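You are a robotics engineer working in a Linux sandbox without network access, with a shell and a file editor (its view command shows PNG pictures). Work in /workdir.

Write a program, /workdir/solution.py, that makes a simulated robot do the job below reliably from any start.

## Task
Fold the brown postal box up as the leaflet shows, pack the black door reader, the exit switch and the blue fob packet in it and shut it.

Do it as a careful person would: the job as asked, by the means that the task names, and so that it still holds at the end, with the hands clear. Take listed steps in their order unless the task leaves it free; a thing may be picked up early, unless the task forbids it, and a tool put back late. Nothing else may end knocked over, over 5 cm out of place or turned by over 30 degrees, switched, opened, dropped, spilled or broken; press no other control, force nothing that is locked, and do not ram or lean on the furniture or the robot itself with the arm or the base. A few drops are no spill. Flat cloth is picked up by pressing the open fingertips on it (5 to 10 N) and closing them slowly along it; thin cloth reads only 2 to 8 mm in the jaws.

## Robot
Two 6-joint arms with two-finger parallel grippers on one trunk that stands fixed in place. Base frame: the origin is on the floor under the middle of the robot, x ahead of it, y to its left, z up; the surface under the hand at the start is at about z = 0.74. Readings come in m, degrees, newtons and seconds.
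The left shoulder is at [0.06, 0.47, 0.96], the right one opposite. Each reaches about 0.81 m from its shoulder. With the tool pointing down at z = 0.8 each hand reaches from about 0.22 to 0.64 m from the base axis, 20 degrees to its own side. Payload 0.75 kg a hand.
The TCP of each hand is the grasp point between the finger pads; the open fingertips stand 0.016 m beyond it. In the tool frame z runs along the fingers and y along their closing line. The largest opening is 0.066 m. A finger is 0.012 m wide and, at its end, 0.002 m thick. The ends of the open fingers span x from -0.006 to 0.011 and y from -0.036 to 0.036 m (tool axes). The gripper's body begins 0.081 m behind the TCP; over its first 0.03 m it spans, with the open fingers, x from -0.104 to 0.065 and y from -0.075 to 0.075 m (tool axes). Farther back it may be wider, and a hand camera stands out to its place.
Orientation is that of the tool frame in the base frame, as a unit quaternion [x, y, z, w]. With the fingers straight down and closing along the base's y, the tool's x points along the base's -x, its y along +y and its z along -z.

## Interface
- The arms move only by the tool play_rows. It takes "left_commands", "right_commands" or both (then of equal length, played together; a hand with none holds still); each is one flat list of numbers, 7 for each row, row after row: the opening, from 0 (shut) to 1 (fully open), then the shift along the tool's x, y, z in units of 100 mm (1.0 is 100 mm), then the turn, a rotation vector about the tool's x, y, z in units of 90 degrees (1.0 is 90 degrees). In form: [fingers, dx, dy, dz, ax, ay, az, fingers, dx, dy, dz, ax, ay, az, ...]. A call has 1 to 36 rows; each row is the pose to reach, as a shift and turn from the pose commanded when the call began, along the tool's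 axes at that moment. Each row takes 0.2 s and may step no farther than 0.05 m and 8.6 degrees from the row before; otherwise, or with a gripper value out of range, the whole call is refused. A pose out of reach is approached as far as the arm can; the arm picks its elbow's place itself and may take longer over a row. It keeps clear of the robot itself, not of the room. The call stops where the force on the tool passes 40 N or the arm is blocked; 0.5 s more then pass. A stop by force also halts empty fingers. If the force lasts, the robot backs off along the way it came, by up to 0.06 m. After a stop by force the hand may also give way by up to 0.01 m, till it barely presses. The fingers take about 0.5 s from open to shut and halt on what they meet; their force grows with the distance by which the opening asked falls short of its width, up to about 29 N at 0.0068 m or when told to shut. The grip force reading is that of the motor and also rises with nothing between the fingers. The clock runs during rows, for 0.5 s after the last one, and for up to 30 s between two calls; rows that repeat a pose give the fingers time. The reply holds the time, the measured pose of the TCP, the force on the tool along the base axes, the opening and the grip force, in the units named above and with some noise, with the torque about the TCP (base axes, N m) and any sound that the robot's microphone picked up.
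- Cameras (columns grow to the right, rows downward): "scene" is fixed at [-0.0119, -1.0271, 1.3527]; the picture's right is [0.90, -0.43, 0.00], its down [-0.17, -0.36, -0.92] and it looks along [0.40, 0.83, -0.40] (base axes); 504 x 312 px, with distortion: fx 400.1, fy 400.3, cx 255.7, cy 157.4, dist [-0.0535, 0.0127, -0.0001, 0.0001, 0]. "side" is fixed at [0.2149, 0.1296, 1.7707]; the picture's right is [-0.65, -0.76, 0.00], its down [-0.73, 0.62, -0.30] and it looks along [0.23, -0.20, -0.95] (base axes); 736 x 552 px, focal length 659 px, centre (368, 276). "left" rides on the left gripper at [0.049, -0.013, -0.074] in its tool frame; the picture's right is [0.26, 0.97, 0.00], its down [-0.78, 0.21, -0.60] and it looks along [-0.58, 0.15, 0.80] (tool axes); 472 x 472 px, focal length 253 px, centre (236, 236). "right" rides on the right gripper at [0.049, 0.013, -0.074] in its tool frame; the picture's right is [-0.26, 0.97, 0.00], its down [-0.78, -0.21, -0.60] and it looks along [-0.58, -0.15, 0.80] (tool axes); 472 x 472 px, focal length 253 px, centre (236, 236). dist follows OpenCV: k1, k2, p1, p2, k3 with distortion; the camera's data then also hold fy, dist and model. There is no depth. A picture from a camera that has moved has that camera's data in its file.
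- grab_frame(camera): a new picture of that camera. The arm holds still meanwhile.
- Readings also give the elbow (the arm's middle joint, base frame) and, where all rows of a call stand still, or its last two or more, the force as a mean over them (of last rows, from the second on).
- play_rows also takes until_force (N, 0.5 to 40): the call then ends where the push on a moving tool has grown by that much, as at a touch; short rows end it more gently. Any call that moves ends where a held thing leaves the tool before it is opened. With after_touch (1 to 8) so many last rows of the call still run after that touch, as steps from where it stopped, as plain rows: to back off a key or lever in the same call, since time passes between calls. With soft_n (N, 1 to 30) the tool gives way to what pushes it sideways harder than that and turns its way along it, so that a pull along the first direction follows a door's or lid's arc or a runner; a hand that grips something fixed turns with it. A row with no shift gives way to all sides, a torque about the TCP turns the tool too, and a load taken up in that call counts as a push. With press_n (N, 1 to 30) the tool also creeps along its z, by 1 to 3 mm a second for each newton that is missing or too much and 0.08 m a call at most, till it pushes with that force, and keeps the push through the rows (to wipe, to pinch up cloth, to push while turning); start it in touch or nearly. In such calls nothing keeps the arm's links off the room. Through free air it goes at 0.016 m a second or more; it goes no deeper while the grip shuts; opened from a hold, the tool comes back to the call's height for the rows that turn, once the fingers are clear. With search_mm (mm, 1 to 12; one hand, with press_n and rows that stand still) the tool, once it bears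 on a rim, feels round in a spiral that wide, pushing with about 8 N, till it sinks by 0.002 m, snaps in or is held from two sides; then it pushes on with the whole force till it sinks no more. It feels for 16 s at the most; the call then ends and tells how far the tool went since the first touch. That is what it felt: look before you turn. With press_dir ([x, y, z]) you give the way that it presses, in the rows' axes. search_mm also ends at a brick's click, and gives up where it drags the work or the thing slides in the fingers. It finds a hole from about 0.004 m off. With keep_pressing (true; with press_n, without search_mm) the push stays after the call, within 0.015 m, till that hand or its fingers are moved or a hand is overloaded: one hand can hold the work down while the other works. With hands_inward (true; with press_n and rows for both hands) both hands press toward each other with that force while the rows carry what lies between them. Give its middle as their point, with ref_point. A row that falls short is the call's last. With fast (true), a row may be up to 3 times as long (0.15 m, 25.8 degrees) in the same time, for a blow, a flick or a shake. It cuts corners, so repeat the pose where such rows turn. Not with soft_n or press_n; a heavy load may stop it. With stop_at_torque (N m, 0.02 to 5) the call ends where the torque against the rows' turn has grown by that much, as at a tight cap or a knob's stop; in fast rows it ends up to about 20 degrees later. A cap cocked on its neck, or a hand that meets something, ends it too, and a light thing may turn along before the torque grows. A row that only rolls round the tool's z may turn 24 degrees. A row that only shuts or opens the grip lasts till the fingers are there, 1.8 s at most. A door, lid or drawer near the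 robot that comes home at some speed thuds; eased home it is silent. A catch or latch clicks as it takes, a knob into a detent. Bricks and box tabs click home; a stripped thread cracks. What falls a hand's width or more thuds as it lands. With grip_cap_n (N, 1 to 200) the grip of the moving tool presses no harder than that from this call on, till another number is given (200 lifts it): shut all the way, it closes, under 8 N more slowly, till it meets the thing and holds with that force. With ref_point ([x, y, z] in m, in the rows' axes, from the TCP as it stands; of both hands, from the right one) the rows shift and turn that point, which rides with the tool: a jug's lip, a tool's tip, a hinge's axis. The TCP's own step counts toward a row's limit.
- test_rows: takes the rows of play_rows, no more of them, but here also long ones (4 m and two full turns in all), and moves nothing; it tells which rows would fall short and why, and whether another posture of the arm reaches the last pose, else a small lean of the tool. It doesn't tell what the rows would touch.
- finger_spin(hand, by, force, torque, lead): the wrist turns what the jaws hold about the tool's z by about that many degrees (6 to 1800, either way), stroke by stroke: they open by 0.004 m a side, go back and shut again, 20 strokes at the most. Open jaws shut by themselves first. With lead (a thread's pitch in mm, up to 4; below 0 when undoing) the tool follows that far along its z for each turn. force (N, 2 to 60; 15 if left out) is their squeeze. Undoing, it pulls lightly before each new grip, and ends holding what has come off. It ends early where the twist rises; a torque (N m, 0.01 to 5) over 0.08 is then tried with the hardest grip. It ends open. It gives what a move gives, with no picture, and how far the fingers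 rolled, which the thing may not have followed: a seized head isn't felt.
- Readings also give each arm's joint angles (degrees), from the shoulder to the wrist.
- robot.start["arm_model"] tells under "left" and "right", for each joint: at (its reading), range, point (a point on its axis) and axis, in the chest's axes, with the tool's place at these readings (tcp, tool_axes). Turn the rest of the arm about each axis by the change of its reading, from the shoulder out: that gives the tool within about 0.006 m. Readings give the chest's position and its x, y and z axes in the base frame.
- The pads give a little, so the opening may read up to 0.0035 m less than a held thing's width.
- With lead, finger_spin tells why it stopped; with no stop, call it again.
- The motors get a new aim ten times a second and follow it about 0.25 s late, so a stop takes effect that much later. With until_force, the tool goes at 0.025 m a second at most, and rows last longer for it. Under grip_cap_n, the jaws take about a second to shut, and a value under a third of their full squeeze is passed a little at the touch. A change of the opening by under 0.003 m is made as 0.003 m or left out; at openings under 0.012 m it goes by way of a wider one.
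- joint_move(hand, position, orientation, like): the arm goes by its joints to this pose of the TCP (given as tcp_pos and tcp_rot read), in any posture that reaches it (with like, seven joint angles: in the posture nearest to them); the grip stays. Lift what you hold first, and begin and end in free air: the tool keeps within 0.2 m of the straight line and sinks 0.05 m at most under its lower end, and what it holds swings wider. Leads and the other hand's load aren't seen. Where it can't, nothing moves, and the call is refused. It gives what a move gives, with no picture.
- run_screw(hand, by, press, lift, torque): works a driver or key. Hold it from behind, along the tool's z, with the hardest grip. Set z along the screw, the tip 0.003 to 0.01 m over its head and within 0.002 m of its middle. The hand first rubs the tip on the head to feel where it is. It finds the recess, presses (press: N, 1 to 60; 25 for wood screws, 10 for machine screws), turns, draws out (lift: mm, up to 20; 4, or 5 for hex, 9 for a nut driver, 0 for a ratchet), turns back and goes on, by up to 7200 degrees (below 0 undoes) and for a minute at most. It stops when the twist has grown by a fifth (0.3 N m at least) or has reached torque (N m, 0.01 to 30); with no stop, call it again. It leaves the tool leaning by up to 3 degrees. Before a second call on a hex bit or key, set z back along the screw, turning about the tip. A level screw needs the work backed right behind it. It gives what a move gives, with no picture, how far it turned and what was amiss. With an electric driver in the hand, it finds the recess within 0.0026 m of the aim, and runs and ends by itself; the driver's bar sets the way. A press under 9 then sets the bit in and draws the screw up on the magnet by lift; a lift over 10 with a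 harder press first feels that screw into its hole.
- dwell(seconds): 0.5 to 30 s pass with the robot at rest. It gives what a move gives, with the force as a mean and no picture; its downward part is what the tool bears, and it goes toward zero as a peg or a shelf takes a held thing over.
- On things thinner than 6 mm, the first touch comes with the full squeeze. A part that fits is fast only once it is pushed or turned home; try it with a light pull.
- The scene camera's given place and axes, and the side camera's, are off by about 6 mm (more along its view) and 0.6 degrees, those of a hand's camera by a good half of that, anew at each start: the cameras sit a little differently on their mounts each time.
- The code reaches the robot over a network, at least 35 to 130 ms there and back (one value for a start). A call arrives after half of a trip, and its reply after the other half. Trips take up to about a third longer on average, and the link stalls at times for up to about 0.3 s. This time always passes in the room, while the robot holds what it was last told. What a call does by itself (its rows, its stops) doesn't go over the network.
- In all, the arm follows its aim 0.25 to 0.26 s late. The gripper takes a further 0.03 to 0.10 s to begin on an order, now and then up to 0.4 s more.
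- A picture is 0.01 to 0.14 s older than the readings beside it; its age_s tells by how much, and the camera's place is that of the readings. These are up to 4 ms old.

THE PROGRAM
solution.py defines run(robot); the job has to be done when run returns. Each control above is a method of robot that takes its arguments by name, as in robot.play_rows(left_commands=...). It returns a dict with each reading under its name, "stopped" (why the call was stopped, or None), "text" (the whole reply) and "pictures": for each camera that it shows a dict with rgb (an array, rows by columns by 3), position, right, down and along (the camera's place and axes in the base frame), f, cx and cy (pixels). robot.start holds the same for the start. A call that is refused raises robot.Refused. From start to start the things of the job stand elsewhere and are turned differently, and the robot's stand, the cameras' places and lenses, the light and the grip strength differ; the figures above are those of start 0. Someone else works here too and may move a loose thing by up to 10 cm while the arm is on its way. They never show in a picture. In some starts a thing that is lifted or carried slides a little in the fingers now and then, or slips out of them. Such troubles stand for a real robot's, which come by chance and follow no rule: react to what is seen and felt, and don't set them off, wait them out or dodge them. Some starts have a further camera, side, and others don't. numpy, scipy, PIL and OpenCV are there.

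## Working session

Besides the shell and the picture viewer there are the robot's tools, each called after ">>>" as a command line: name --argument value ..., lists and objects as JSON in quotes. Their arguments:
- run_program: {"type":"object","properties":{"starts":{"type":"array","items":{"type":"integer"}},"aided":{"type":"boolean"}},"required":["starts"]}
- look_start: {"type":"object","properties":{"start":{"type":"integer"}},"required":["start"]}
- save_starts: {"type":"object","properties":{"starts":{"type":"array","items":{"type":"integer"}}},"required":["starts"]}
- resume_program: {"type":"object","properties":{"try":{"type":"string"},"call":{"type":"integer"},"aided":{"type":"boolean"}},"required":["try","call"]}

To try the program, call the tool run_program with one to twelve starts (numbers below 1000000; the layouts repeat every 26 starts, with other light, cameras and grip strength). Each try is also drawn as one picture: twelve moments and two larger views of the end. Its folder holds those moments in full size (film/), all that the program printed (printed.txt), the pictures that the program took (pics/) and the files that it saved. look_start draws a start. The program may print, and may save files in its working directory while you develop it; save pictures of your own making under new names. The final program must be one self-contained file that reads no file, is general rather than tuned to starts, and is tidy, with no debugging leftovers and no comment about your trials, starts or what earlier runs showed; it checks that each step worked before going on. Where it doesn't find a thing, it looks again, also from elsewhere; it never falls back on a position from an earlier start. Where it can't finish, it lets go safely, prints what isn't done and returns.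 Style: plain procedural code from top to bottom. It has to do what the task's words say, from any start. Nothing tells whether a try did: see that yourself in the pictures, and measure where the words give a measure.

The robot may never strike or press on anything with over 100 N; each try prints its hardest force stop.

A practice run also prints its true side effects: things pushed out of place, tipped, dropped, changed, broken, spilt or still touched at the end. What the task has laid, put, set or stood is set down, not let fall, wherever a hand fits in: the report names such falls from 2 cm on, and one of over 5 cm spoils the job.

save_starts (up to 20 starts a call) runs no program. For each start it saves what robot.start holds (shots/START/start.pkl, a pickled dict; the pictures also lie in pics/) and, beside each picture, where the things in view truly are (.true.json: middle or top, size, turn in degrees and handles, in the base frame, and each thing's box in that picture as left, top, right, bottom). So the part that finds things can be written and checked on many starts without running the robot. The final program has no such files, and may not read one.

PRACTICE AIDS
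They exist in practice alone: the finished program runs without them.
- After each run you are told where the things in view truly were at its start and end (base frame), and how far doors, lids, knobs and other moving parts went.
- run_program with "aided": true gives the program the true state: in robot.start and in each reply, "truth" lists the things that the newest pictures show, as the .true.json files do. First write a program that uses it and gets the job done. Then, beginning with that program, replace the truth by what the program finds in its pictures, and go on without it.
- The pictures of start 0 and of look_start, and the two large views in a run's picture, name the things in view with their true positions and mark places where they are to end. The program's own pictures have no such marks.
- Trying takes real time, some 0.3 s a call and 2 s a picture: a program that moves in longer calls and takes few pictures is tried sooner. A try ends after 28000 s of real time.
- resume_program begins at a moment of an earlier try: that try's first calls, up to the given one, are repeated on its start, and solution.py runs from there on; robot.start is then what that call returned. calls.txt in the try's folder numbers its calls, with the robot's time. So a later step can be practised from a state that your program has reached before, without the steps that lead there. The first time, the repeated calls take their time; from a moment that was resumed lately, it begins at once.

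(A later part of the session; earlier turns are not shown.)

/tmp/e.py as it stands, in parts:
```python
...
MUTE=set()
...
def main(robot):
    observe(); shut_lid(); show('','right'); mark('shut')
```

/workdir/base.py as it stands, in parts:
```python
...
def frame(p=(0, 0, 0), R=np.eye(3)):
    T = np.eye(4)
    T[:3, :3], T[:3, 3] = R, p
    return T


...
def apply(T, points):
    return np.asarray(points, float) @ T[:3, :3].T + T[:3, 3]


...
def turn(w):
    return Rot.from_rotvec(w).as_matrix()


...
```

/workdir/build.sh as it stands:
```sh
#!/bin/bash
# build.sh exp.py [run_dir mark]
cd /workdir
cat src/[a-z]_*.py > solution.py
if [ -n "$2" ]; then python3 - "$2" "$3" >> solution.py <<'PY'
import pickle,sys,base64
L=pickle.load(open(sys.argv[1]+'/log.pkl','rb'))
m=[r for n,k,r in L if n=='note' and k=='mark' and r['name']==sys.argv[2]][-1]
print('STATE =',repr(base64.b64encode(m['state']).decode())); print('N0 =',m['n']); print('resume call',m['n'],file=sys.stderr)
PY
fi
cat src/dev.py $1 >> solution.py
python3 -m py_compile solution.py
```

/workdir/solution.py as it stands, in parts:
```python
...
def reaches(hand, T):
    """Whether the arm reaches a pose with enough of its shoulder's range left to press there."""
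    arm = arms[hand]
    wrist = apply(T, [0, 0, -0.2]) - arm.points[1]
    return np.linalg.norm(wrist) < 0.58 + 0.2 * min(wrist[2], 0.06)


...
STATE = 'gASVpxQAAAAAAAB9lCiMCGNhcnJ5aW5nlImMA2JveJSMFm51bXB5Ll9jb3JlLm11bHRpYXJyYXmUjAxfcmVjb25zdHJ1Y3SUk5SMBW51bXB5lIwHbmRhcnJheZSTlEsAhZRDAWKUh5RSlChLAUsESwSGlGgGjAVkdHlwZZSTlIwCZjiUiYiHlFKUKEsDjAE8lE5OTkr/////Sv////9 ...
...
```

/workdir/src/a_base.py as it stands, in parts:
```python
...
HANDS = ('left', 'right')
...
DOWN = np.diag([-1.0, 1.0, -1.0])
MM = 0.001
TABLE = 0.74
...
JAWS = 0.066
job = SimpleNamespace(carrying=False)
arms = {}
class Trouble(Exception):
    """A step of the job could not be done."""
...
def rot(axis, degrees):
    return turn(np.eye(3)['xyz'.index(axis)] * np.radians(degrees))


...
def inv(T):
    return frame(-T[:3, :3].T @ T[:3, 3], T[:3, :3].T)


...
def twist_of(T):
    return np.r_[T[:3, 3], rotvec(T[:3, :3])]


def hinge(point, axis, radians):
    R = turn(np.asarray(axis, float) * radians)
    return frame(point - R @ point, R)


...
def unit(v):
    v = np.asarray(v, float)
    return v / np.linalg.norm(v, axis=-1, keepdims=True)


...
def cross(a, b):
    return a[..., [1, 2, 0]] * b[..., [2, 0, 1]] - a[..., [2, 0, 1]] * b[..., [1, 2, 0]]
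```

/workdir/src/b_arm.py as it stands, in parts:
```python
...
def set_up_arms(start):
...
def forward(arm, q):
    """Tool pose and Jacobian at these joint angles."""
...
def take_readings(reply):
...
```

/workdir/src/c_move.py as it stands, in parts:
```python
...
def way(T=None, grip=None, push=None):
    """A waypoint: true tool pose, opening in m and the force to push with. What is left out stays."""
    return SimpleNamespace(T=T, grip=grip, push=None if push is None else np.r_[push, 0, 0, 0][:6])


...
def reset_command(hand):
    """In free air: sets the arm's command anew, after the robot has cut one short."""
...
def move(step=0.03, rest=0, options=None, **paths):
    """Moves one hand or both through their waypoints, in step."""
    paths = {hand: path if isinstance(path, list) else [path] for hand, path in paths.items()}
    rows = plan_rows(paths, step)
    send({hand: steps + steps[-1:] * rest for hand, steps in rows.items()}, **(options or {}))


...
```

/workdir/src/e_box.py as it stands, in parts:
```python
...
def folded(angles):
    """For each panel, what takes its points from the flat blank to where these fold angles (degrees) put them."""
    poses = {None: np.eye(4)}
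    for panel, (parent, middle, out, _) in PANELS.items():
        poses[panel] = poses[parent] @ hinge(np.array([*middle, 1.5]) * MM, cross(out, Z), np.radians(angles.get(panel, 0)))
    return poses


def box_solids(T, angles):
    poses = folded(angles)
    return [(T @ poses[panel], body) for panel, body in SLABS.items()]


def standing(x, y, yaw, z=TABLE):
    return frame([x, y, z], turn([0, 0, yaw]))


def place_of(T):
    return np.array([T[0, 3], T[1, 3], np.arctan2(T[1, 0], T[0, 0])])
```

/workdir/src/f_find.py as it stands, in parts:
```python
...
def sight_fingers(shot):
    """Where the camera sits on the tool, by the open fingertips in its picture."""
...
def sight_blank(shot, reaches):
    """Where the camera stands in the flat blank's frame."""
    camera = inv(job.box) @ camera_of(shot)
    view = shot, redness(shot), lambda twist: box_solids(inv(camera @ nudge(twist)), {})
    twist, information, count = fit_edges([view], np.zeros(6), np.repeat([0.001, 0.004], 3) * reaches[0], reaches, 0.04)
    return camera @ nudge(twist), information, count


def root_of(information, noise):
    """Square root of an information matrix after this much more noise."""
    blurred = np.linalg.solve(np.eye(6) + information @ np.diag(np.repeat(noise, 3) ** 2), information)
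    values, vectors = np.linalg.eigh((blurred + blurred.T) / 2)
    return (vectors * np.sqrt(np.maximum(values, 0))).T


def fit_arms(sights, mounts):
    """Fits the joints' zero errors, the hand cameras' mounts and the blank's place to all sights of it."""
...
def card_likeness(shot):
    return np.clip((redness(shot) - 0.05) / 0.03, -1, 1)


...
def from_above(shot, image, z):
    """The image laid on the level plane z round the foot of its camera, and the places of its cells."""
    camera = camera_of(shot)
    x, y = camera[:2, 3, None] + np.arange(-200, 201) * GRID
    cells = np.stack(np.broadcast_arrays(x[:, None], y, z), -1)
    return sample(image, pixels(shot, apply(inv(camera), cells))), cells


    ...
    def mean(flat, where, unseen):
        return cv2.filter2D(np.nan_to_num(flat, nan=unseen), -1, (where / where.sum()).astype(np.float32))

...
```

View /tmp/a.png

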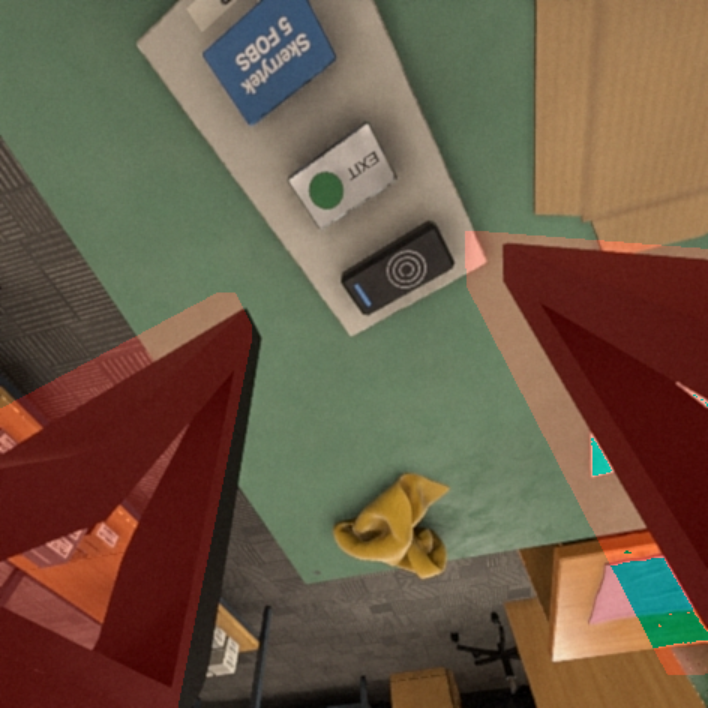

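```bash
cd /workdir; cat > src/g_moves.py <<'E'


# ---------------------------------------------------------------- moves round the box (mm, in the box's frame)

CORNER = np.array([8.5, 0, 16.6])
WIDE = JAWS / MM


def heading(degrees, lean=0):
    """The tool's axes when its tips lean toward this heading, with the closing line level."""
    return rot('z', degrees) @ rot('y', -lean) @ DOWN


def placed(point, R, finger=0, width=WIDE):
    """The tool pose that puts one fingertip (1 or -1; 0 for the middle between them) at a point."""
    return job.box @ frame((point - R @ (CORNER + [0, finger * width / 2, 0])) * MM, R)


def raised(T, height):
    return frame([0, 0, height * MM]) @ T


def pose_of(panel, angles):
    return folded({**job.angles, **angles})[panel]


def on_panel(panel, point, angles):
    return apply(pose_of(panel, angles), np.array(point, float) * MM) / MM


def fingertip(hand, finger):
    arm = arms[hand]
    return apply(inv(job.box) @ arm.pose, (CORNER + [0, finger * arm.width / MM / 2, 0]) * MM) / MM


def wrench(T, *loads):
    """The force and torque at the TCP that make up these (point, force) pairs."""
    total = np.zeros(6)
    for point, force in loads:
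        force = job.box[:3, :3] @ force
        total += np.r_[force, cross(apply(job.box, point * MM) - T[:3, 3], force)]
    return total


def travel(hand, T, grip=None):
    """Lifts the hand above the box, carries it over and lowers it to T."""
    arm = arms[hand]
    top = max(apply(pose, body.corners)[:, 2].max() for pose, body in box_solids(job.box, job.angles))
    above = [raised(pose, max(0, max(top, TABLE + 0.03) + 0.045 - pose[2, 3]) / MM) for pose in (arm.aim, T)]
    if arm.astray:
        move(**{hand: way(above[0])})
        reset_command(hand)
    move(**{hand: [way(above[0]), way(above[1], grip), way(T)]}, step=0.04)


def release(hand, height=40):
    """Takes the push off and lifts the hand."""
    arm = arms[hand]
    move(**{hand: [way(push=[0, 0, 0]), way(raised(arm.aim, 6)), way(raised(arm.aim, height))]}, step=0.012)


def park(hand):
    travel(hand, frame([0.33, 0.36 if hand == 'left' else -0.33, 0.97], DOWN), JAWS)


def wait(seconds):
    take_readings(job.robot.dwell(seconds=seconds))


def look_from(hand, T):
    travel(hand, T, JAWS)
    move(**{hand: way()})
    return look(hand)


def survey(hand, expected=None, steps=(4,)):
    """Looks at the box from its front (left hand) or from behind its lid, and from farther off if need be."""
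    y, R = (115, heading(-90, 5)) if hand == 'left' else (-275, heading(90, 5))
    shots = []
    for x, out, z in ((0, 1, 185), (-40, 1.15, 240), (40, 1.15, 240)):
        shots = shots[1:] + [look_from(hand, placed(np.array([x, y * out, z + (job.angles['back wall'] > 25) * 40]), R))]
        place, angles, agrees = fit_box(shots, expected or {}, steps)
        if agrees:
            job.box, job.angles = place, angles
            return
        steps = (30, 15, 8, 4)
    raise Trouble('the box is not to be seen')


def bear_down(hand, push_for, load, force):
    """Presses down until the wrist reads this force; gives the load that had to be asked for."""
    for _ in range(3):
        short = force - arms[hand].force[2]
        if abs(short) < 4:
            break
        load = np.clip(load + 0.7 * short, 2, 32)
        move(**{hand: way(push=push_for(load))})
    return load


def pin(hand, x, y, R, force=20, z=3):
    """Holds the card down with the shut fingers."""
    T = placed(np.array([x, y, z]), R)
    travel(hand, raised(T, 10), 0)
    settle(hand, within=3 * MM, tries=2)
    move(**{hand: [way(T), way(push=-10 * Z)]}, step=0.005)
    bear_down(hand, lambda load: -load * Z, 10, force)


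def slide_blank(goal):
    """Slides the blank with a fingertip of each hand on it."""
    spots = {'left': (np.array([-20, 20, 3]), heading(-50, 15)), 'right': (np.array([-20, -230, 3]), heading(40, 15))}
    for hand, spot in spots.items():
        travel(hand, raised(placed(*spot), 10), 0)
    move(**{hand: [way(placed(*spot)), way(push=-4 * Z)] for hand, spot in spots.items()}, step=0.005)
    along = unit(goal[:3, 3] - job.box[:3, 3])
    job.box = frame(along * 5 * MM) @ goal
    move(**{hand: [way(push=5 * along - 4 * Z), way(placed(*spot))] for hand, spot in spots.items()}, step=0.008, rest=2)
    move(**{hand: [way(push=[0, 0, 0]), way(raised(arms[hand].aim, 15))] for hand in HANDS}, step=0.01)
    job.box = goal


def slide_tray(goal):
    """Slides the box by its front wall."""
    grasp = inv(job.box) @ placed(np.array([-5.5, 78, 22]), DOWN)
    travel('left', raised(job.box @ grasp, 40), 0.03)
    move(left=[way(job.box @ grasp), way(grip=0)], rest=3, step=0.015)
    move(left=way(goal @ grasp), step=0.012)
    settle('left', within=2 * MM, tries=2)
    job.box = goal
    move(left=[way(grip=0.025), way(), way(raised(goal @ grasp, 60))], step=0.02)


def bring_to(x, y, within):
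    """Slides the box to where the hands reach it best."""
    for attempt in range(4):
        off = place_of(job.box) - [x, y, 0]
        if np.linalg.norm(off * [1, 1, 0.15]) < (within + 3 * attempt) * MM:
            return
        (slide_tray if job.angles['inner wall'] > 75 else slide_blank)(standing(x, y, 0))
        survey('left', steps=(8, 4))
    raise Trouble('the box does not slide')


def spanning(inner, outer, R, finger):
    """The tool pose nearest to the axes R with one fingertip at outer and the other at inner."""
    axis = cross(R[:, 1], finger * unit(outer - inner))
    return placed((inner + outer) / 2, turn(axis) @ R)


def prise(hand, panel, edge, R, top=34):
    """Bends a flat flap up: one finger holds the card down while the other grips the flap's edge and lifts it."""
    arm, (_, middle, out, _) = arms[hand], PANELS[panel]
    finger, length = np.sign(R[:, 1] @ out), np.subtract(edge, middle) @ out[:2] + 3 * (panel == 'inner wall')
    outer = np.array([*edge, -0.5]) + out * 4.5
    inner = outer - out * WIDE + 3.5 * Z
    T, load = spanning(inner, outer, R, finger), 14
    travel(hand, raised(T, 9), JAWS)
    settle(hand)
    move(**{hand: [way(T), way(push=wrench(T, (inner, -load * Z), (outer, -2 * Z)))]}, step=0.004)
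    load = bear_down(hand, lambda load: wrench(T, (inner, -load * Z), (outer, -2 * Z)), load, 24)
    rp('press', hand, panel)
    move(**{hand: way(grip=0)}, rest=5, options=dict(grip_cap_n=10))
    rp('squeeze', hand, panel)
    first, inner, span = arm.pose, fingertip(hand, -finger), arm.width / MM
    arm.aim, arm.aim_q, arm.turned_at = first, arm.q.copy(), arm.q.copy()

    def stage(degrees):
        angle = np.radians(degrees)
        run, rise = span - length * (1 - np.cos(angle)), length * np.sin(angle) - 3
        tilt, width = np.arctan2(rise, run) + 3 / span, np.hypot(run, rise)
        swing = hinge(inner * MM, cross(out, Z), tilt)
        T = job.box @ swing @ frame(out * (width - span) / 2 * MM) @ inv(job.box) @ first
        lift = min(2.5, 12 * angle) * Z - (2 + 14 * tilt) * out
        return way(T, push=wrench(T, (inner, -load * Z), (inner + out * run + Z * rise, lift)))

    for angles in ([0], [3, 6], [9, 12, 15], np.arange(18, top + 1, 3)):
        if job.reply['stopped'] or arm.width < 0.04:
            break
        load = np.clip(load + 0.6 * (30 - arm.force[2]), 8, 32)
        move(**{hand: [stage(angle) for angle in angles]}, step=0.006)
        rp('lifted %.0f' % load, hand, panel)
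    else:
        wait(3)
    move(**{hand: way(push=arm.push / 4)})
    move(**{hand: way(grip=JAWS)}, rest=1, options=dict(grip_cap_n=200))
    release(hand)


def sweep(hand, panel, edge, R, top, end=None, tilt=20):
    """Folds a bent flap over with the pad of one finger and holds it there till the crease has set."""
    arm, (_, middle, out, _) = arms[hand], PANELS[panel]
    finger, length = np.sign(R[:, 1] @ out), np.subtract(edge, middle) @ out[:2]

    def stage(angle):
        axes = pose_of(panel, {panel: angle})[:3, :3]
        under = turn(cross(Z, out) * np.radians(np.interp(angle, [30, 80], [tilt, 0])))
        tip = on_panel(end or panel, [*edge, 0], {panel: angle}) - 9 * (under @ Z if angle < 90 else axes @ out)
        tip[2] = max(tip[2], 2.5)
        push = axes @ (Z * np.interp(angle, [15, 90], [100, 200]) / length - out * np.interp(angle, [30, 70], [4.5, 0]))
        return placed(tip, under @ R, finger), job.box[:3, :3] @ push

    start = job.angles[panel]
    T, outward = stage(start)[0], job.box[:3, :3] @ out
    travel(hand, raised(frame(outward * 11 * MM) @ T, 3), JAWS)
    settle(hand, within=2 * MM)
    path = [way(T), way(push=-outward * (4.5 if start < 45 else 2)), way()]
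    path += [way(T, push=push) for T, push in map(stage, np.linspace(start, top, 2 + int((top - start) / 7))[1:])]
    move(**{hand: path}, step=0.006)
    rp('swept', hand, panel)
    for _ in range(4):
        if top > 135:
            reached = 180 - np.degrees(np.arcsin(min(1, (fingertip(hand, finger)[2] - 1.5) / (length - 11))))
            move(**{hand: way(push=arm.push[:3] - np.clip(0.45 * (top - reached), -5, 5) * (0.3 * outward + Z))})
            rp('firm %d' % reached, hand, panel)
        wait(1.5)
    rp('held', hand, panel)
    back = [stage(angle)[0] for angle in np.linspace(top, 0.6 * (top - 22), 6)]
    clear = frame(outward * 10 * MM) @ back[-1]
    move(**{hand: [way(T, push=[0, 0, 0]) for T in back] + [way(clear), way(raised(clear, 40))]}, step=0.012)


def fold_ear(ear, top=161):
    """Takes an ear between the fingers and turns it in about its crease, far enough for the crease to set."""
    side, (x, y), out, _ = PANELS[ear]
    down, along = -np.sign(x) * X, np.sign(x * y) * Y
    on_ear = frame((np.array([x, y, 1.5]) - 13 * down + 38 * out - 2 * along) * MM,
                   np.transpose([along, cross(down, along), down]))

    def stage(angle, tilt=91):
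        return job.box @ pose_of(ear, {side: tilt, ear: angle}) @ on_ear

    first = stage(job.angles[ear], job.angles[side])
    travel('left', first @ frame([0, 0, -0.03]), 0.03)
    settle('left', within=3 * MM, tries=1)
    move(left=[way(first), way(grip=4.5 * MM), way()], step=0.008)
    rp('forked', 'left', ear, side)
    move(left=[way(stage(angle)) for angle in np.linspace(job.angles[ear], top, 13)])
    wait(6)
    rp('held', 'left', ear, side)
    back = [stage(angle) for angle in np.linspace(top, 0.62 * (top - 15), 6)]
    move(left=[way(T) for T in back] + [way(grip=0.022), way(), way(back[-1] @ frame([0, 0, -0.04]))], step=0.012)


def roll_over():
    """Curls the inner wall down over the ears and pinches it to the front wall."""
    def stage(y, z, outer, tilt, push):
        R, width = rot('x', -tilt) @ DOWN, min(WIDE, (outer - y) / np.cos(np.radians(tilt)))
        return way(placed(np.array([0, y, z]), R, -1, width) @ frame([0.006, 0, 0]), width * MM,
                   job.box[:3, :3] @ np.r_[0, push])

    def behind(front):
        return stage(*on_panel('inner wall', [0, 155, 0], {'front wall': front})[1:], 200, 30, [-2, 0])

    travel('left', behind(job.angles['front wall'] - 16).T, JAWS)
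    settle('left', within=2 * MM, tries=2)
    parts = ([behind(front) for front in np.linspace(job.angles['front wall'], 88, 5)],
             [stage(66, 63, 105, 30, [-5, -5]), stage(60, 51, 84, 30, [-2, -8]), stage(60, 44, 83.5, 30, [-2, -7])],
             [stage(52, 35, 83.5, 20, [-2, -3]), stage(47, 22, 83.5, 8, [-2, -2]), stage(47, 4, 83.5, 0, [0, -1])],
             [stage(y, 4, 83, 0, [0, -1]) for y in range(50, 74, 3)] + [way(grip=0)] * 4)
    for part in parts:
        move(left=part, step=0.005)
        rp('roll', 'left', 'front wall', 'wall top', 'inner wall', 'far side', 'far front ear')
        if job.reply['stopped']:
            break
    move(left=[way(push=[0, 0, 0]), way(grip=max(0.02, arms['left'].width + 0.01)), way()])
    release('left', 70)


def lift_lid(top=52):
    """Lifts the lid by its near wing till the back crease has set, so that a finger fits under it."""
    def stage(angle):
        angles = {'back wall': 0.85 * angle, 'lid': 0.15 * angle, 'near wing': job.angles['near wing'] + 5}
        return placed(on_panel('near wing', [-107, -203, 1.5], angles) - [0, 5.5, 6], heading(90))

    travel('right', raised(stage(0), 35), 0.026)
    settle('right', within=2 * MM, tries=2)
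    move(right=way(stage(0)), step=0.012)
    move(right=way(grip=0), rest=4, options=dict(grip_cap_n=10))
    move(right=[way(stage(angle)) for angle in np.linspace(4, top, 13)], step=0.012)
    rp('lid up', 'right', 'back wall', 'lid', 'near wing', 'lid flap')
    wait(5)
    move(right=[way(stage(angle)) for angle in np.linspace(top, 22, 6)], step=0.015)
    move(right=[way(grip=0.024), way(), way(raised(stage(22), 45))], options=dict(grip_cap_n=200), step=0.015)


def behind_lid(back, lid, width, x=0, inset=20):
    """The hand's pose with one finger on the lid's outer face, this far from its front edge."""
    along = rot('x', min(-back - lid, -45 if width else -68))[:, 1]
    tip = on_panel('lid', [x, -284, 0 if width else -2], {'back wall': back, 'lid': lid}) + inset * along
    return placed(tip, rot('x', 45) @ DOWN, -1, width)


def get_behind_lid(width, x=0):
    T = frame(job.box[:3, :3] @ [0, -0.01, -0.006]) @ behind_lid(job.angles['back wall'], job.angles['lid'], width, x)
    travel('right', T @ frame([0, 0, -0.035]), width * MM)
    move(right=way(T), step=0.012)


def swing_back_up():
    get_behind_lid(WIDE)
    path = [(back, 0) for back in np.linspace(job.angles['back wall'], 88, 12)] + [(90, 6), (90, 12)]
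    move(right=[way(behind_lid(*angles, WIDE)) for angles in path], step=0.012)
    rp('upright', 'right', 'back wall', 'lid', 'near wing', 'far wing', 'lid flap')
    wait(6)
    move(right=[way(behind_lid(back, 0, WIDE)) for back in np.linspace(90, 48, 6)], step=0.02)
    move(right=way(arms['right'].aim @ frame([0, 0, -0.06])))


def swing_lid_shut():
    """The right hand swings the lid over; the left takes it on, tucks the flap in and presses the lid home."""
    def tuck(y, z, tilt=11, push=(0, 0)):
        return way(placed(np.array([-30, y, z]), rot('x', -tilt) @ DOWN, 1), JAWS, job.box[:3, :3] @ np.r_[0, push])

    pin('left', -55, 79.5, rot('x', -40) @ DOWN, 13, 51)
    get_behind_lid(0, 35)
    path = [behind_lid(back, 0, 0, 35) for back in np.linspace(job.angles['back wall'], 90, 8)]
    path += [behind_lid(90, lid, 0, 35, 20 + lid) for lid in np.linspace(6, 57, 9)]
    move(right=[way(T) for T in path], step=0.012)
    rp('over', 'right', 'back wall', 'lid', 'near wing', 'far wing', 'lid flap')
    release('left', 8)
    move(left=[way(placed(np.array([-50, 125, 80]), rot('x', -35) @ DOWN, 1, 0)),
               way(placed(np.array([-40, 125, 135]), rot('x', -20) @ DOWN, 1, 0)), tuck(100, 135)])
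    move(left=tuck(98, 88, push=(0, -2)), step=0.008)
    stop = placed(np.array([20, -86, 38]), rot('x', 45) @ DOWN, 0, 0)
    move(right=[way(T @ frame([0, 0, -back])) for T, back in ((arms['right'].aim, 0.02), (stop, 0.05), (stop, 0.008))])
    settle('right', within=2 * MM, tries=2)
    move(right=way(stop), step=0.004)
    for y, z, push in ((84, 78, (-2, -2)), (72, 70, (-3, -2)), (70, 63, (-3, -2)), (71, 57, (-3, -2))):
        move(left=tuck(y, z, push=push), right=way(push=job.box[:3, :3] @ Y * -0.6 * push[0]), step=0.004)
        rp('tuck', 'left', 'back wall', 'lid', 'near wing', 'far wing', 'lid flap')
    move(left=tuck(88, 57, push=(0, -1)), right=way(push=[0, 0, 0]), step=0.004)
    move(left=[tuck(92, 60, 0, (0, -4)), tuck(92, 52, 0, (0, -4)), tuck(92, 52, 0, (0, -10))], step=0.004)
    wait(8)
    rp('pressed', 'left', 'back wall', 'lid', 'near wing', 'far wing', 'lid flap')
    move(right=way(stop @ frame([0, 0, -0.06])))
    release('left', 60)
E
cat > src/h_steps.py <<'E'


# ---------------------------------------------------------------- the steps; each tells whether it has worked

VIEWS = {  # fingertips' place over the blank, heading and lean
    'left': [(0, 115, 185, -90, 5), (-50, 130, 90, 0, 5), (90, 90, 65, -90, 10), (-80, 90, 65, -130, 5), (-50, -60, 75, -30, 20)],
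    'right': [(0, -275, 185, 90, 5), (-40, -280, 95, 0, 8), (80, -270, 75, 90, 15), (-85, -275, 70, 110, 5), (-40, -110, 75, 65, 40)]}
SIDES = {'far side': 139.5, 'near side': -139.5}
EARS = ('far front ear', 'near front ear', 'near back ear', 'far back ear')


def find_blank():
    """Finds the blank roughly, from high above the table."""
    for y in (0.22, 0.35, 0.1):
        shot = look_from('left', frame([0.33, y, 1.04], heading(-10, 10)))
        card, cells = from_above(shot, card_likeness(shot), TABLE)
        if (card > 0).sum() > 5000:
            job.box = standing(*np.median(cells[card > 0], 0)[:2] + [0, 0.06], 0)
            job.box, _, agrees = fit_box([shot], {}, (30, 15, 8, 4))
            if agrees:
                return
    raise Trouble('the blank is not to be seen')


def calibrate(count):
    """Fits the arms to the blank as seen from so many poses of each hand. Tells whether all the sights agree."""
    sights, mounts = [], []
    for hand in HANDS:
        for i, (*point, yaw, lean) in enumerate(VIEWS[hand][:count]):
            shot = look_from(hand, placed(np.array(point), heading(yaw, lean)))
            mount, information, seen = sight_fingers(shot)
            if seen > 25:
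                mounts.append((hand, mount, root_of(information, [0.4 * MM, 0.005])))
            if i == 0:
                job.box = fit_box([shot], {}, (15, 8, 4))[0]
            camera, information, fitted = sight_blank(shot, (20, 10, 5, 3, 3))
            sights.append((shot, camera, root_of(information, [0.6 * MM, 0.002])))
            error = fit_arms(sights, mounts)
            rp_cal(hand, seen, fitted, error)
            if fitted < 20 or error > 2:
                return False
        park(hand)
    return True


def lay_out():
    """Finds the blank, slides it to where both hands reach it and calibrates the arms on it."""
    park('right')
    find_blank()
    if not calibrate(2):
        return False
    job.near = job.near or max(0.385, job.box[0, 3] - 0.1)
    bring_to(job.near, job.near - 0.18, 8)
    park('right')
    return calibrate(5)


def bend(hand, panel, edge, R, top=34):
    """Prises a flap up until it stands clear of the table."""
    for _ in range(4):
        if job.angles[panel] < 8:
            prise(hand, panel, edge, R, top)
            survey(hand, {panel: 15})
    if job.angles[panel] < 8:
        raise Trouble(f'the {panel} does not come up')


def raise_sides():
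    bring_to(job.near, job.near - 0.18, 25)
    for side, x in SIDES.items():
        bend('left', side, (x, 0), heading(-90, 5))
    pin('right', 0, -66, heading(65, 42))
    for side, x in SIDES.items():
        if job.angles[side] < 87:
            sweep('left', side, (x, 35), heading(-90, 18), 157)
            survey('left', {side: 92, **{ear: -25 for ear in EARS if PANELS[ear][0] == side}})
    release('right')
    return min(job.angles[side] for side in SIDES) >= 87


def turn_ears_in():
    pin('right', -20, -265, heading(60, 30), 14)
    for ear in EARS:
        if job.angles[ear] < 60:
            fold_ear(ear)
            survey('left', {ear: 88})
    release('right')
    return min(job.angles[ear] for ear in EARS) >= 60


def raise_front_wall():
    bring_to(job.near, job.near - 0.18, 25)
    bend('left', 'inner wall', (0, 183), heading(0), 45)
    pin('right', 5, -58, heading(75, 42))
    sweep('left', 'front wall', (0, 183), heading(0), 88, 'inner wall')
    survey('left', {'front wall': 46, 'inner wall': job.angles['inner wall']})
    if job.angles['front wall'] < 35:
        release('right')
    return job.angles['front wall'] >= 35


def roll_front_wall():
    roll_over()
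    survey('left', {'front wall': 90, 'wall top': 85, 'inner wall': 95})
    if job.angles['front wall'] < 80:
        return False
    release('right')
    park('right')
    pin('left', -5, 76.5, DOWN, 12, 52)
    move(left=way(push=-20 * Z), rest=2)
    rp('seat', 'left', 'front wall', 'wall top', 'inner wall')
    release('left')
    job.angles.update({'front wall': 90, 'wall top': 90, 'inner wall': 89})
    survey('left')
    return True


def raise_lid_flaps():
    bring_to(0.388, 0.17, 8)
    park('left')
    bend('right', 'far wing', (127.5, -243), heading(90, 9))
    bend('right', 'near wing', (-127.5, -225), heading(90, 5))
    bend('right', 'lid flap', (0, -322), heading(0, 5))
    mark('bent')
    pin('left', 15, -158, heading(-70, 30) @ rot('z', -60), 22)
    flaps = (('far wing', (127.5, -238), heading(90, 34), 152, 20, 88),
             ('near wing', (-127.5, -248), heading(107, 22), 156, 15, 88),
             ('lid flap', (30, -322), rot('x', 15) @ DOWN, 122, 10, 55))
    for panel, edge, R, top, tilt, least in flaps:
        if job.angles[panel] < least:
            sweep('right', panel, edge, R, top, tilt=tilt)
            survey('right', {panel: 0.68 * (top - 15)})
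    release('left')
    return all(job.angles[panel] >= least for panel, *_, least in flaps)


def raise_back_wall():
    pin('left', 0, 20, heading(-90, 28), 15)
    if job.angles['back wall'] < 10:
        lift_lid()
        survey('right', {'back wall': 15})
    if job.angles['back wall'] >= 10:
        swing_back_up()
        survey('right', {'back wall': 42})
    release('left')
    park('right')
    return job.angles['back wall'] > 30


SLOTS = {'door reader': (0, -45, 0, 15), 'exit switch': (33, 20, 90, 23), 'fob packet': (-33, 20, 90, 23)}
PACKING = (0.375, 0.055)


def seek(name):
    """Looks over the table beside the box, and then into the box, for one of the goods."""
    for x, y, z, yaw in ((0.33, -0.36, 1.02, 0), (0.42, -0.42, 1.0, 60), (0.3, -0.25, 1.04, -30)):
        found = find_good(look_from('right', frame([x, y, z], heading(yaw, 12))), name, TABLE + 8 * MM)
        if found is not None:
            return found
    raise Trouble(f'the {name} is not to be seen')


def grasp_on(name, lean):
    """The tool's pose in a good's frame."""
    R = heading(0, lean)
    return frame((np.array([6, 0, 3.5]) - R @ CORNER) * MM, R)


def facing_away(T):
    """A good's pose, turned end for end if need be, so that it points away from the right arm."""
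    return T if T[:2, 0] @ [1, 1] > 0 else T @ frame(R=rot('z', 180))


def pick(name, lean):
    """Takes one of the goods, after a last look from close by. Tells whether it is in the fingers."""
    found = seek(name)
    for _ in range(3):
        grasp = facing_away(found) @ grasp_on(name, lean)
        body = apply(grasp, [(x, y, -0.081) for x in (-0.104, 0.065) for y in (-0.07, 0.07)])
        if body[:, 0].min() < job.box[0, 3] + 0.1 and body[:, 1].max() + 0.235 > job.box[1, 3]:
            park('right')
            bring_to(PACKING[0], body[:, 1].max() + 0.25, 8)
        before, found = found, find_good(look_from('right', raised(grasp, 75)), name, found[2, 3])
        if found is None:
            return False
        if np.abs(twist_of(inv(facing_away(before)) @ facing_away(found)) * [1, 1, 1, 0, 0, 0.1]).max() < 0.02:
            break
    else:
        return False
    grasp = facing_away(found) @ grasp_on(name, lean)
    move(right=way(raised(grasp, 22)), step=0.02)
    settle('right', within=2 * MM, tries=2)
    move(right=way(grasp), step=0.006, rest=1)
    move(right=way(grip=0), rest=5, options=dict(grip_cap_n=12))
    rp('gripped', 'right')
    return abs(arms['right'].width / MM - GOODS[name][0][1]) < 5


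def pack(name):
    x, y, yaw, lean = SLOTS[name]
    bring_to(*PACKING, 8)
    if not pick(name, lean):
        move(right=way(grip=JAWS), rest=2, options=dict(grip_cap_n=200))
        return False
    move(right=way(raised(arms['right'].aim, 25)), step=0.01)
    bring_to(*PACKING, 8)
    goal = job.box @ frame(np.array([x, y, 3]) * MM, rot('z', yaw))
    T = goal @ grasp_on(name, lean)
    travel('right', raised(T, 65))
    settle('right', within=2 * MM, tries=2)
    rp('carried', 'right')
    move(right=[way(raised(T, 8)), way()], step=0.012)
    move(right=[way(T), way(push=-3 * Z), way()], step=0.003)
    rp('set down', 'right')
    move(right=[way(grip=0.056), way(push=[0, 0, 0]), way()], options=dict(grip_cap_n=200))
    move(right=way(raised(T, 60)), step=0.012)
    found = find_good(look_from('right', raised(T, 75)), name, goal[2, 3])
    rp_packed(name, found)
    return found is not None


def shut_box():
    park('right')
    survey('left')
    swing_lid_shut()
    job.angles.update({'back wall': 88, 'lid': 92, 'lid flap': 88})
    survey('left', {'lid': 92}, (8, 4))
    park('left')
    park('right')
    return job.angles['lid'] > 85


STEPS = [('lay the blank out', lay_out), ('raise the sides', raise_sides), ('turn the ears in', turn_ears_in),
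         ('raise the front wall', raise_front_wall), ('roll the front wall over', roll_front_wall),
         ("raise the lid's wings and flap", raise_lid_flaps), ('raise the back wall', raise_back_wall),
         *((f'pack the {name}', lambda name=name: pack(name)) for name in SLOTS), ('shut the box', shut_box)]


def begin(robot):
    job.robot, job.box, job.near = robot, np.eye(4), None
    job.angles = {panel: 0 for panel in PANELS if panel != 'base'}
    set_up_arms(robot.start)
E
cat > src/dev.py <<'E'


import pickle, time
np.set_printoptions(precision=1,suppress=True,linewidth=170)
class Log:
    def __init__(s,robot):
        s.r=robot; s.log=[('start',{},robot.start)]; s.start=robot.start; s.Refused=robot.Refused; s.n=globals().get('N0',0)
    def __getattr__(s,n):
        f=getattr(s.r,n)
        def g(**k):
            r=f(**k); s.n+=1; s.log.append((n,k,r if n=='grab_frame' else {a:b for a,b in r.items() if a!='pictures'})); s.last=r; watch(r); return r
        return g
    def note(s,tag,**k): s.log.append(('note',tag,k))
    def save(s): pickle.dump(s.log,open('log.pkl','wb'))
def short(n): return n.replace('brown postal box','').strip().replace('right','near').replace('left','far').replace('lid wing','wing').replace('black ','').replace('blue ','')
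def abbr(n): return ''.join(w[0] for w in n.split())
def truth(r=None): return {short(t['name']):t for t in (r or getattr(job.robot,'last',job.reply)).get('truth',[])}
OUT=[]; MUTE=set(); SEEN={}; HELP=True
def say(*a):
    OUT.append(f'[{job.robot.n}] '+' '.join(str(x) for x in a))
def watch(r):
    if r.get('stopped') and 'left the tool' not in r['stopped']: say('STOP',r['stopped'][:110])
    if r.get('heard'): say('heard',r['heard'])
    for n,t in truth(r).items():
        if n in GOODS or n in('','order board'):
            c=np.array(t['centre'])
            if n in SEEN and np.linalg.norm(c-SEEN[n])>0.025 and min(np.linalg.norm(c-a.pose[:3,3]) for a in arms.values())>0.04 and not getattr(job,'sliding',0): say('JUMP',n or 'box',(SEEN[n]*1000).round(),(c*1000).round(),t.get('yaw'),t.get('tilt'))
            SEEN[n]=c
def snapshot(): return pickle.dumps(({k:v for k,v in vars(job).items() if k not in('robot','reply','shots')},arms))
def mark(tag):
    job.robot.note('mark',name=tag,n=job.robot.n,state=snapshot()); say('MARK',tag,'t=%d'%job.reply['clock'])
def restore(robot):
    import base64
    j,a=pickle.loads(base64.b64decode(STATE)); vars(job).update(j); arms.update(a); job.reply=robot.start
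def hand_spheres(hand,w):
    S=[(3-0.07*d,s*(w*500+1+0.21*d),17-d,5+0.27*d) for s in(-1,1) for d in (4,12,22,35,50,68,84)]
    S+=[(0,42,-90,30),(0,-42,-90,30),(0,0,-100,36),(0,0,-135,33),(0,0,-170,33),(0,0,-205,36),(-82,0,-105,30),(-45,0,-115,22),(52,-13 if hand=='left' else 13,-80,19)]
    return np.array(S)*MM
def arm_spheres(hand,q,w):
    a=arms[hand]; T=np.eye(4); P=[]
    for j in range(6):
        P.append(apply(T,a.points[j])); T=T@hinge(a.points[j],a.axes[j],q[j]-a.at[j])
    S=hand_spheres(hand,w); S[:,:3]=apply(T@a.tool,S[:,:3])
    return np.vstack([S,[[*(P[2]+(P[4]-P[2])*t),0.033] for t in np.linspace(0,0.9,7)]])
def gap():
    A,B=[arm_spheres(h,arms[h].q+arms[h].offsets,arms[h].grip*JAWS) for h in HANDS]
    return round(1000*(np.linalg.norm(A[:,None,:3]-B[None,:,:3],axis=2)-A[:,None,3]-B[None,:,3]).min())
def true_angles(r=None): return {n:t['now'] for n,t in truth(r).items() if 'now' in t and n in PANELS}
def true_box(r=None):
    P,Q=[],[]; A={**job.angles,**true_angles(r)}; F=folded(A)
    for n,t in truth(r).items():
        if n=='': P.append([0,0]); Q.append(t['centre'][:2])
        if n in('front wall','back wall','near side','far side','lid','lid flap','wall top','inner wall'):
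            P.append(apply(F[n],np.array([*PANELS[n][1],1.5])*MM)[:2]); Q.append(t['pivot'][:2])
    if len(P)<3: return None
    P,Q=np.array(P,float),np.array(Q,float)
    p,q=P-P.mean(0),Q-Q.mean(0); yaw=np.arctan2((p[:,0]*q[:,1]-p[:,1]*q[:,0]).sum(),(p*q).sum())
    return standing(*(Q.mean(0)-rot('z',np.degrees(yaw))[:2,:2]@P.mean(0)),yaw)
def rp(tag,h,*N):
    if tag.split()[0] in MUTE and not job.reply['stopped']: return
    a=arms[h]; A=true_angles(); b=truth().get('')
    say('  ',tag,*[' '.join('%.1f'%v for v in fingertip(h,s))+' |' for s in(-1,1)],'F',*a.force.round().astype(int),'g',job.reply[h+'_grasp_force'],[A.get(n) for n in N] or '',*(np.round(apply(inv(job.box)@job.to_cal,b['centre'])*1000).astype(int) if b and hasattr(job,'to_cal') else ''),('gap',gap()) if gap()<15 else '','ASTRAY' if a.astray else '')
CAL=[]
def rp_cal(hand,seen,fitted,error): CAL.append(f'{seen}/{fitted}/{error:.1f}')
def rp_packed(name,found):
    t=truth().get(name); b=true_box()
    say('packed',name,'seen',None if found is None else (place_of(inv(job.box)@found)*[1000,1000,57.3]).round(),'true',t and b is not None and (apply(inv(b),t['centre'])*1000).round(),t and (t['yaw'],t['tilt']))
_calibrate,_survey,_fit_box,_find_good,_bring_to=calibrate,survey,fit_box,find_good,bring_to
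def calibrate(count):
    CAL.clear(); ok=_calibrate(count); b=true_box()
    if b is not None: job.to_cal=job.box@inv(b)
    say('cal',*CAL,place_of(job.box)*[1000,1000,57.3],'off',b is not None and (place_of(job.box)-place_of(b))*[1000,1000,57.3]); return ok
def bring_to(*a):
    job.sliding=1; _bring_to(*a); job.sliding=0
def fit_box(shots,expected,steps):
    job.robot.note('fit_box',state=snapshot(),shots=[{**vars(s),'rgb':s.rgb.astype(np.float16),'light':None} for s in shots],expected=expected,steps=steps,truth=job.robot.last.get('truth'),n=job.robot.n)
    place,angles,agrees=_fit_box(shots,expected,steps); b=true_box()
    if not hasattr(job,'to_cal') or CAL_BUSY(): return place,angles,agrees
    A=true_angles(); off=(place_of(place)-place_of(job.to_cal@b))*[1000,1000,57.3] if b is not None else np.zeros(3)
    bad={n:v for n,v in A.items() if abs(angles[n]-v)>4}
    say('see',shots[0].hand[0],(place_of(place)*[1000,1000,57.3]).round().astype(int),'err',off,*[f'{abbr(n)}={angles[n]:.0f}'+(f'({A[n]:.0f})' if n in A else '') for n in angles if n in expected or n in bad],'q %d %.3f'%job.quality,'' if agrees else 'DISAGREES',('gap',gap()) if gap()<15 else '')
    if HELP and b is not None:
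        if np.abs(off*[1,1,2.5]).max()>4 or not agrees: place,agrees=job.to_cal@b,True; say('HELPED')
        angles={**angles,**{n:v for n,v in bad.items() if abs(angles[n]-v)>7}}
    return place,angles,agrees
def CAL_BUSY():
    import sys; return sys._getframe(2).f_code.co_name!='survey'
def find_good(shot,name,z):
    job.robot.note('find_good',state=snapshot(),shot={**vars(shot),'rgb':shot.rgb.astype(np.float16),'light':None},name=name,z=z,truth=job.robot.last.get('truth'),n=job.robot.n)
    T=_find_good(shot,name,z); t=truth().get(name)
    say('good',name,None if T is None else (T[:3,3]*1000).round(),'err',t and T is not None and ((T[:3,3]-apply(job.to_cal,t['centre'])+[0,0,.009])*1000).round(),t and T is not None and round((np.degrees(place_of(T)[2])-t['yaw']+90)%180-90),'q %.2f %d'%job.quality)
    return T
def steps_from(first,last=99):
    for i,(name,step) in list(enumerate(STEPS))[first:last+1]:
        for attempt in range(3):
            if step(): break
            say('AGAIN',name)
        else: raise Trouble(name)
        mark('s%d'%i)
def run(robot):
    L=Log(robot); job.robot=L
    try:
        if 'STATE' in globals(): restore(L)
        else: begin(L)
        main(L)
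    except Exception:
        import traceback; say(traceback.format_exc()[-700:]); print('EXC')
    finally:
        L.save(); open('out.txt','w').write('\n'.join(OUT)+'\n')
E
cat > go.sh <<'E'
#!/bin/bash
# go.sh exp.py [run mark]
./build.sh $1 $2 $3; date
E
cat > dry.py <<'E'
# offline kinematic dry run of the whole job: python3 dry.py LAYOUT
exec(open('lib.py').read()); exec(open('src/dev.py').read())
D=pickle.load(open('layouts.pkl','rb')); L=int(sys.argv[1]); st=pickle.load(open(f'shots/{L}/start.pkl','rb'))
begin(SimpleNamespace(start=st)); job.reply={**st,'stopped':None}
def rp(*a): pass
mark=rp_cal=rp_packed=wait=say=rp
def settle(*a,**k): return True
def bear_down(h,f,load,force): return load
def send(rows,**o): pass
def look(c): return SimpleNamespace(hand=c)
def fit_box(shots,expected,steps): return job.box,{**job.angles,**expected},True
def find_blank(): look_from('left', frame([0.33, 0.22, 1.04], heading(-10, 10))); job.box=standing(*D[L]['brown postal box']['centre'][:2],0)
def calibrate(count):
    for hand in HANDS:
        for *point, yaw, lean in VIEWS[hand][:count]: look_from(hand, placed(np.array(point), heading(yaw, lean)))
        park(hand)
    return True
DONE={}
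def find_good(shot,name,z):
    t={short(k):v for k,v in D[L].items()}[name]; return standing(*t['centre'][:2],np.radians(t['yaw']),0.748)
GR={k:np.array([(x,y,1.5) for x in np.arange(-140,141,4) for y in np.arange(-323,187,4) if cv2.pointPolygonTest(np.array(v[3],np.float32),(float(x),float(y)),True)>-1])*MM for k,v in PANELS.items()}
GAPS=[]; PG={}
def command_for(arm,q,push):
    arm.q=q.copy(); arm.pose=arm.read=forward(arm,q+arm.offsets)[0]; arm.width=max(arm.grip*JAWS,0.003) if arm.grip>0.01 or WHO()not in('prise','pick') else 0.06 if WHO()=='prise' else 0.044; arm.force=np.array([0,0,30.])
    h='left' if arm is arms['left'] else 'right'; m=np.minimum(q-arm.limits[:,0],arm.limits[:,1]-q)
    GAPS.append((gap(),np.linalg.norm(apply(arm.pose,[0,0,-0.2])-arm.points[1]),np.degrees(m.min()),m.argmin(),abs(np.degrees(q[4])),h,WHO(),(apply(inv(job.box),arm.pose[:3,3])*1000).round()))
    if 'travel' in STACK() or WHO() in('pick','pack'):
        S=hand_spheres(h,arm.width); S[:,:3]=apply(inv(job.box)@arm.pose,S[:,:3]); S=np.delete(S,[0,1,7,8],0); F=folded(job.angles)
        for k,G in GR.items():
            d=round(1000*(np.linalg.norm(apply(F[k],G)[:,None]-S[None,:,:3],axis=2)-S[:,3]).min())
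            if d<6: PG[(WHO(),h[0],abbr(k))]=min(d,PG.get((WHO(),h[0],abbr(k)),99))
    return q
def STACK():
    f=sys._getframe(); o=[]
    while f: o.append(f.f_code.co_name); f=f.f_back
    return o
def WHO(): return next(n for n in STACK() if n not in('STACK','WHO','command_for','plan_rows','move','travel','look_from','<genexpr>','<listcomp>','release'))
first=int(sys.argv[2]) if len(sys.argv)>2 else 0
if first:
    job.box=standing(0.39,0.18,0); job.angles.update({k:90 for k in job.angles}); job.angles.update({'back wall':42,'lid':0,'lid flap':75}); park('left'); park('right'); GAPS.clear(); PG.clear()
for name,step in STEPS[first:]:
    try: step()
    except Trouble as e: print('TROUBLE',e,WHO())
    g=min(GAPS,key=lambda r:r[0]); r=max(GAPS,key=lambda r:r[1]); l=min(GAPS,key=lambda r:r[2]); w=min(GAPS,key=lambda r:r[4])
    print(name,'rows',len(GAPS),'| gap',g[0],g[5:] if g[0]<25 else '','| reach %.3f'%r[1],r[5:] if r[1]>.585 else '','| limit %.0f'%l[2],(l[3],*l[5:]) if l[2]<4 else '','| j5 %.0f'%w[4],w[5:] if w[4]<10 else '',PG); GAPS.clear(); PG.clear()
E
python3 dry.py 0
```

```text
TROUBLE the right hand cannot reach [ 0.5 -0.1  0.9] <module>
lay the blank out rows 70 | gap 210  | reach 0.595 ('right', 'calibrate', array([ -11., -284.,  204.])) | limit 20  | j5 50  {}Traceback (most recent call last):
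  File "/workdir/dry.py", line 42, in <module>
    try: step()
         ~~~~^^
  File "<string>", line 1025, in raise_sides
TypeError: unsupported operand type(s) for -: 'NoneType' and 'float'
```

```bash
cd /workdir; python3 - <<'E'
s=open('src/g_moves.py').read()
s=s.replace('''def look_from(hand, T):
    travel(hand, T, JAWS)
''','''def look_from(hand, T):
    """A picture from this pose of the hand, or from as near to it as the arm reaches."""
    wrist = apply(T, [0, 0, -0.2]) - arms[hand].points[1]
    travel(hand, frame(unit(wrist) * min(0, 0.575 - np.linalg.norm(wrist))) @ T, JAWS)
''')
open('src/g_moves.py','w').write(s)
E
python3 dry.py 0 & python3 dry.py 24 > /tmp/o24; wait; cat /tmp/o24
```

```text
lay the blank out rows 372 | gap 111  | reach 0.575  | limit 13  | j5 19  {}
raise the sides rows 257 | gap 8 ('left', 'sweep', array([-23.,  32.,  37.])) | reach 0.575  | limit 0 (np.int64(3), 'left', 'survey', array([ -0., 108., 202.])) | j5 1 ('left', 'sweep', array([-121.,   32.,   65.])) {}
turn the ears in rows 428 | gap 7 ('left', 'fold_ear', array([ -76., -116.,   39.])) | reach 0.573  | limit -437 (np.int64(5), 'left', 'survey', array([ -0., 108., 202.])) | j5 13  {}
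raise the front wall rows 180 | gap 8 ('left', 'sweep', array([  8.,  41., 110.])) | reach 0.589 ('right', 'pin', array([  4., -63.,  21.])) | limit -437 (np.int64(5), 'left', 'prise', array([ -0., 108., 202.])) | j5 22  {}
roll the front wall over rows 185 | gap 44  | reach 0.589 ('right', 'roll_front_wall', array([  4., -63.,  21.])) | limit -437 (np.int64(5), 'left', 'survey', array([ -0., 108., 202.])) | j5 32  {('roll_over', 'l', 'iw'): -2}
raise the lid's wings and flap rows 465 | gap 21 ('right', 'sweep', array([ -28., -237.,   34.])) | reach 0.579  | limit -437 (np.int64(5), 'left', 'slide_tray', array([ -0., 108., 202.])) | j5 16  {}
raise the back wall rows 174 | gap 28  | reach 0.583  | limit -471 (np.int64(5), 'left', 'pin', array([ 0., 20., 22.])) | j5 30  {}
pack the door reader rows 154 | gap 4 ('right', 'pack', array([ 10., -45., 217.])) | reach 0.584  | limit -455 (np.int64(5), 'left', 'slide_tray', array([ -0.,  20., 101.])) | j5 39  {}
TROUBLE the right hand cannot reach [0.4 0.1 1. ] <module>
pack the exit switch rows 60 | gap -17 ('right', 'pack', array([ 41., -10., 217.])) | reach 0.592 ('right', 'pack', array([ 41., -10., 217.])) | limit 21  | j5 43  {}
TROUBLE the right hand cannot reach [0.4 0.1 1. ] <module>
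lay the blank out rows 383 | gap 111  | reach 0.594 ('left', 'find_blank', array([284., -44., 942.])) | limit 20  | j5 18  {}
raise the sides rows 257 | gap 8 ('left', 'sweep', array([-23.,  32.,  37.])) | reach 0.554  | limit -180 (np.int64(3), 'left', 'survey', array([ -0., 108., 202.])) | j5 1 ('left', 'sweep', array([-103.,   32.,   47.])) {}
turn the ears in rows 428 | gap 7 ('left', 'fold_ear', array([ -76., -116.,   39.])) | reach 0.571  | limit -285 (np.int64(5), 'left', 'fold_ear', array([79., 44., 39.])) | j5 10 ('right', 'pin', array([ -20., -266.,   22.])) {}
raise the front wall rows 180 | gap 8 ('left', 'sweep', array([  8.,  41., 110.])) | reach 0.568  | limit -254 (np.int64(5), 'left', 'prise', array([ -0., 108., 202.])) | j5 20  {}
roll the front wall over rows 185 | gap 44  | reach 0.568  | limit -254 (np.int64(5), 'left', 'survey', array([ -0., 108., 202.])) | j5 26  {('roll_over', 'l', 'iw'): -2}
raise the lid's wings and flap rows 463 | gap 21 ('right', 'sweep', array([ -28., -237.,   34.])) | reach 0.579  | limit -254 (np.int64(5), 'left', 'slide_tray', array([ -0., 108., 202.])) | j5 16  {}
raise the back wall rows 174 | gap 28  | reach 0.583  | limit -291 (np.int64(5), 'left', 'pin', array([ 0., 20., 22.])) | j5 30  {}
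pack the door reader rows 154 | gap 4 ('right', 'pack', array([ 10., -45., 217.])) | reach 0.584  | limit -275 (np.int64(5), 'left', 'slide_tray', array([ -0.,  20., 101.])) | j5 39  {}
TROUBLE the right hand cannot reach [0.4 0.1 1. ] <module>
pack the exit switch rows 64 | gap -29 ('right', 'pack', array([ 28., -11., 217.])) | reach 0.584  | limit 24  | j5 36  {}
TROUBLE the right hand cannot reach [0.4 0.1 1. ] <module>Traceback (most recent call last):
  File "/workdir/dry.py", line 44, in <module>
    g=min(GAPS,key=lambda r:r[0]); r=max(GAPS,key=lambda r:r[1]); l=min(GAPS,key=lambda r:r[2]); w=min(GAPS,key=lambda r:r[4])
ValueError: min() iterable argument is empty
Traceback (most recent call last):
  File "/workdir/dry.py", line 44, in <module>
    g=min(GAPS,key=lambda r:r[0]); r=max(GAPS,key=lambda r:r[1]); l=min(GAPS,key=lambda r:r[2]); w=min(GAPS,key=lambda r:r[4])
ValueError: min() iterable argument is empty
```

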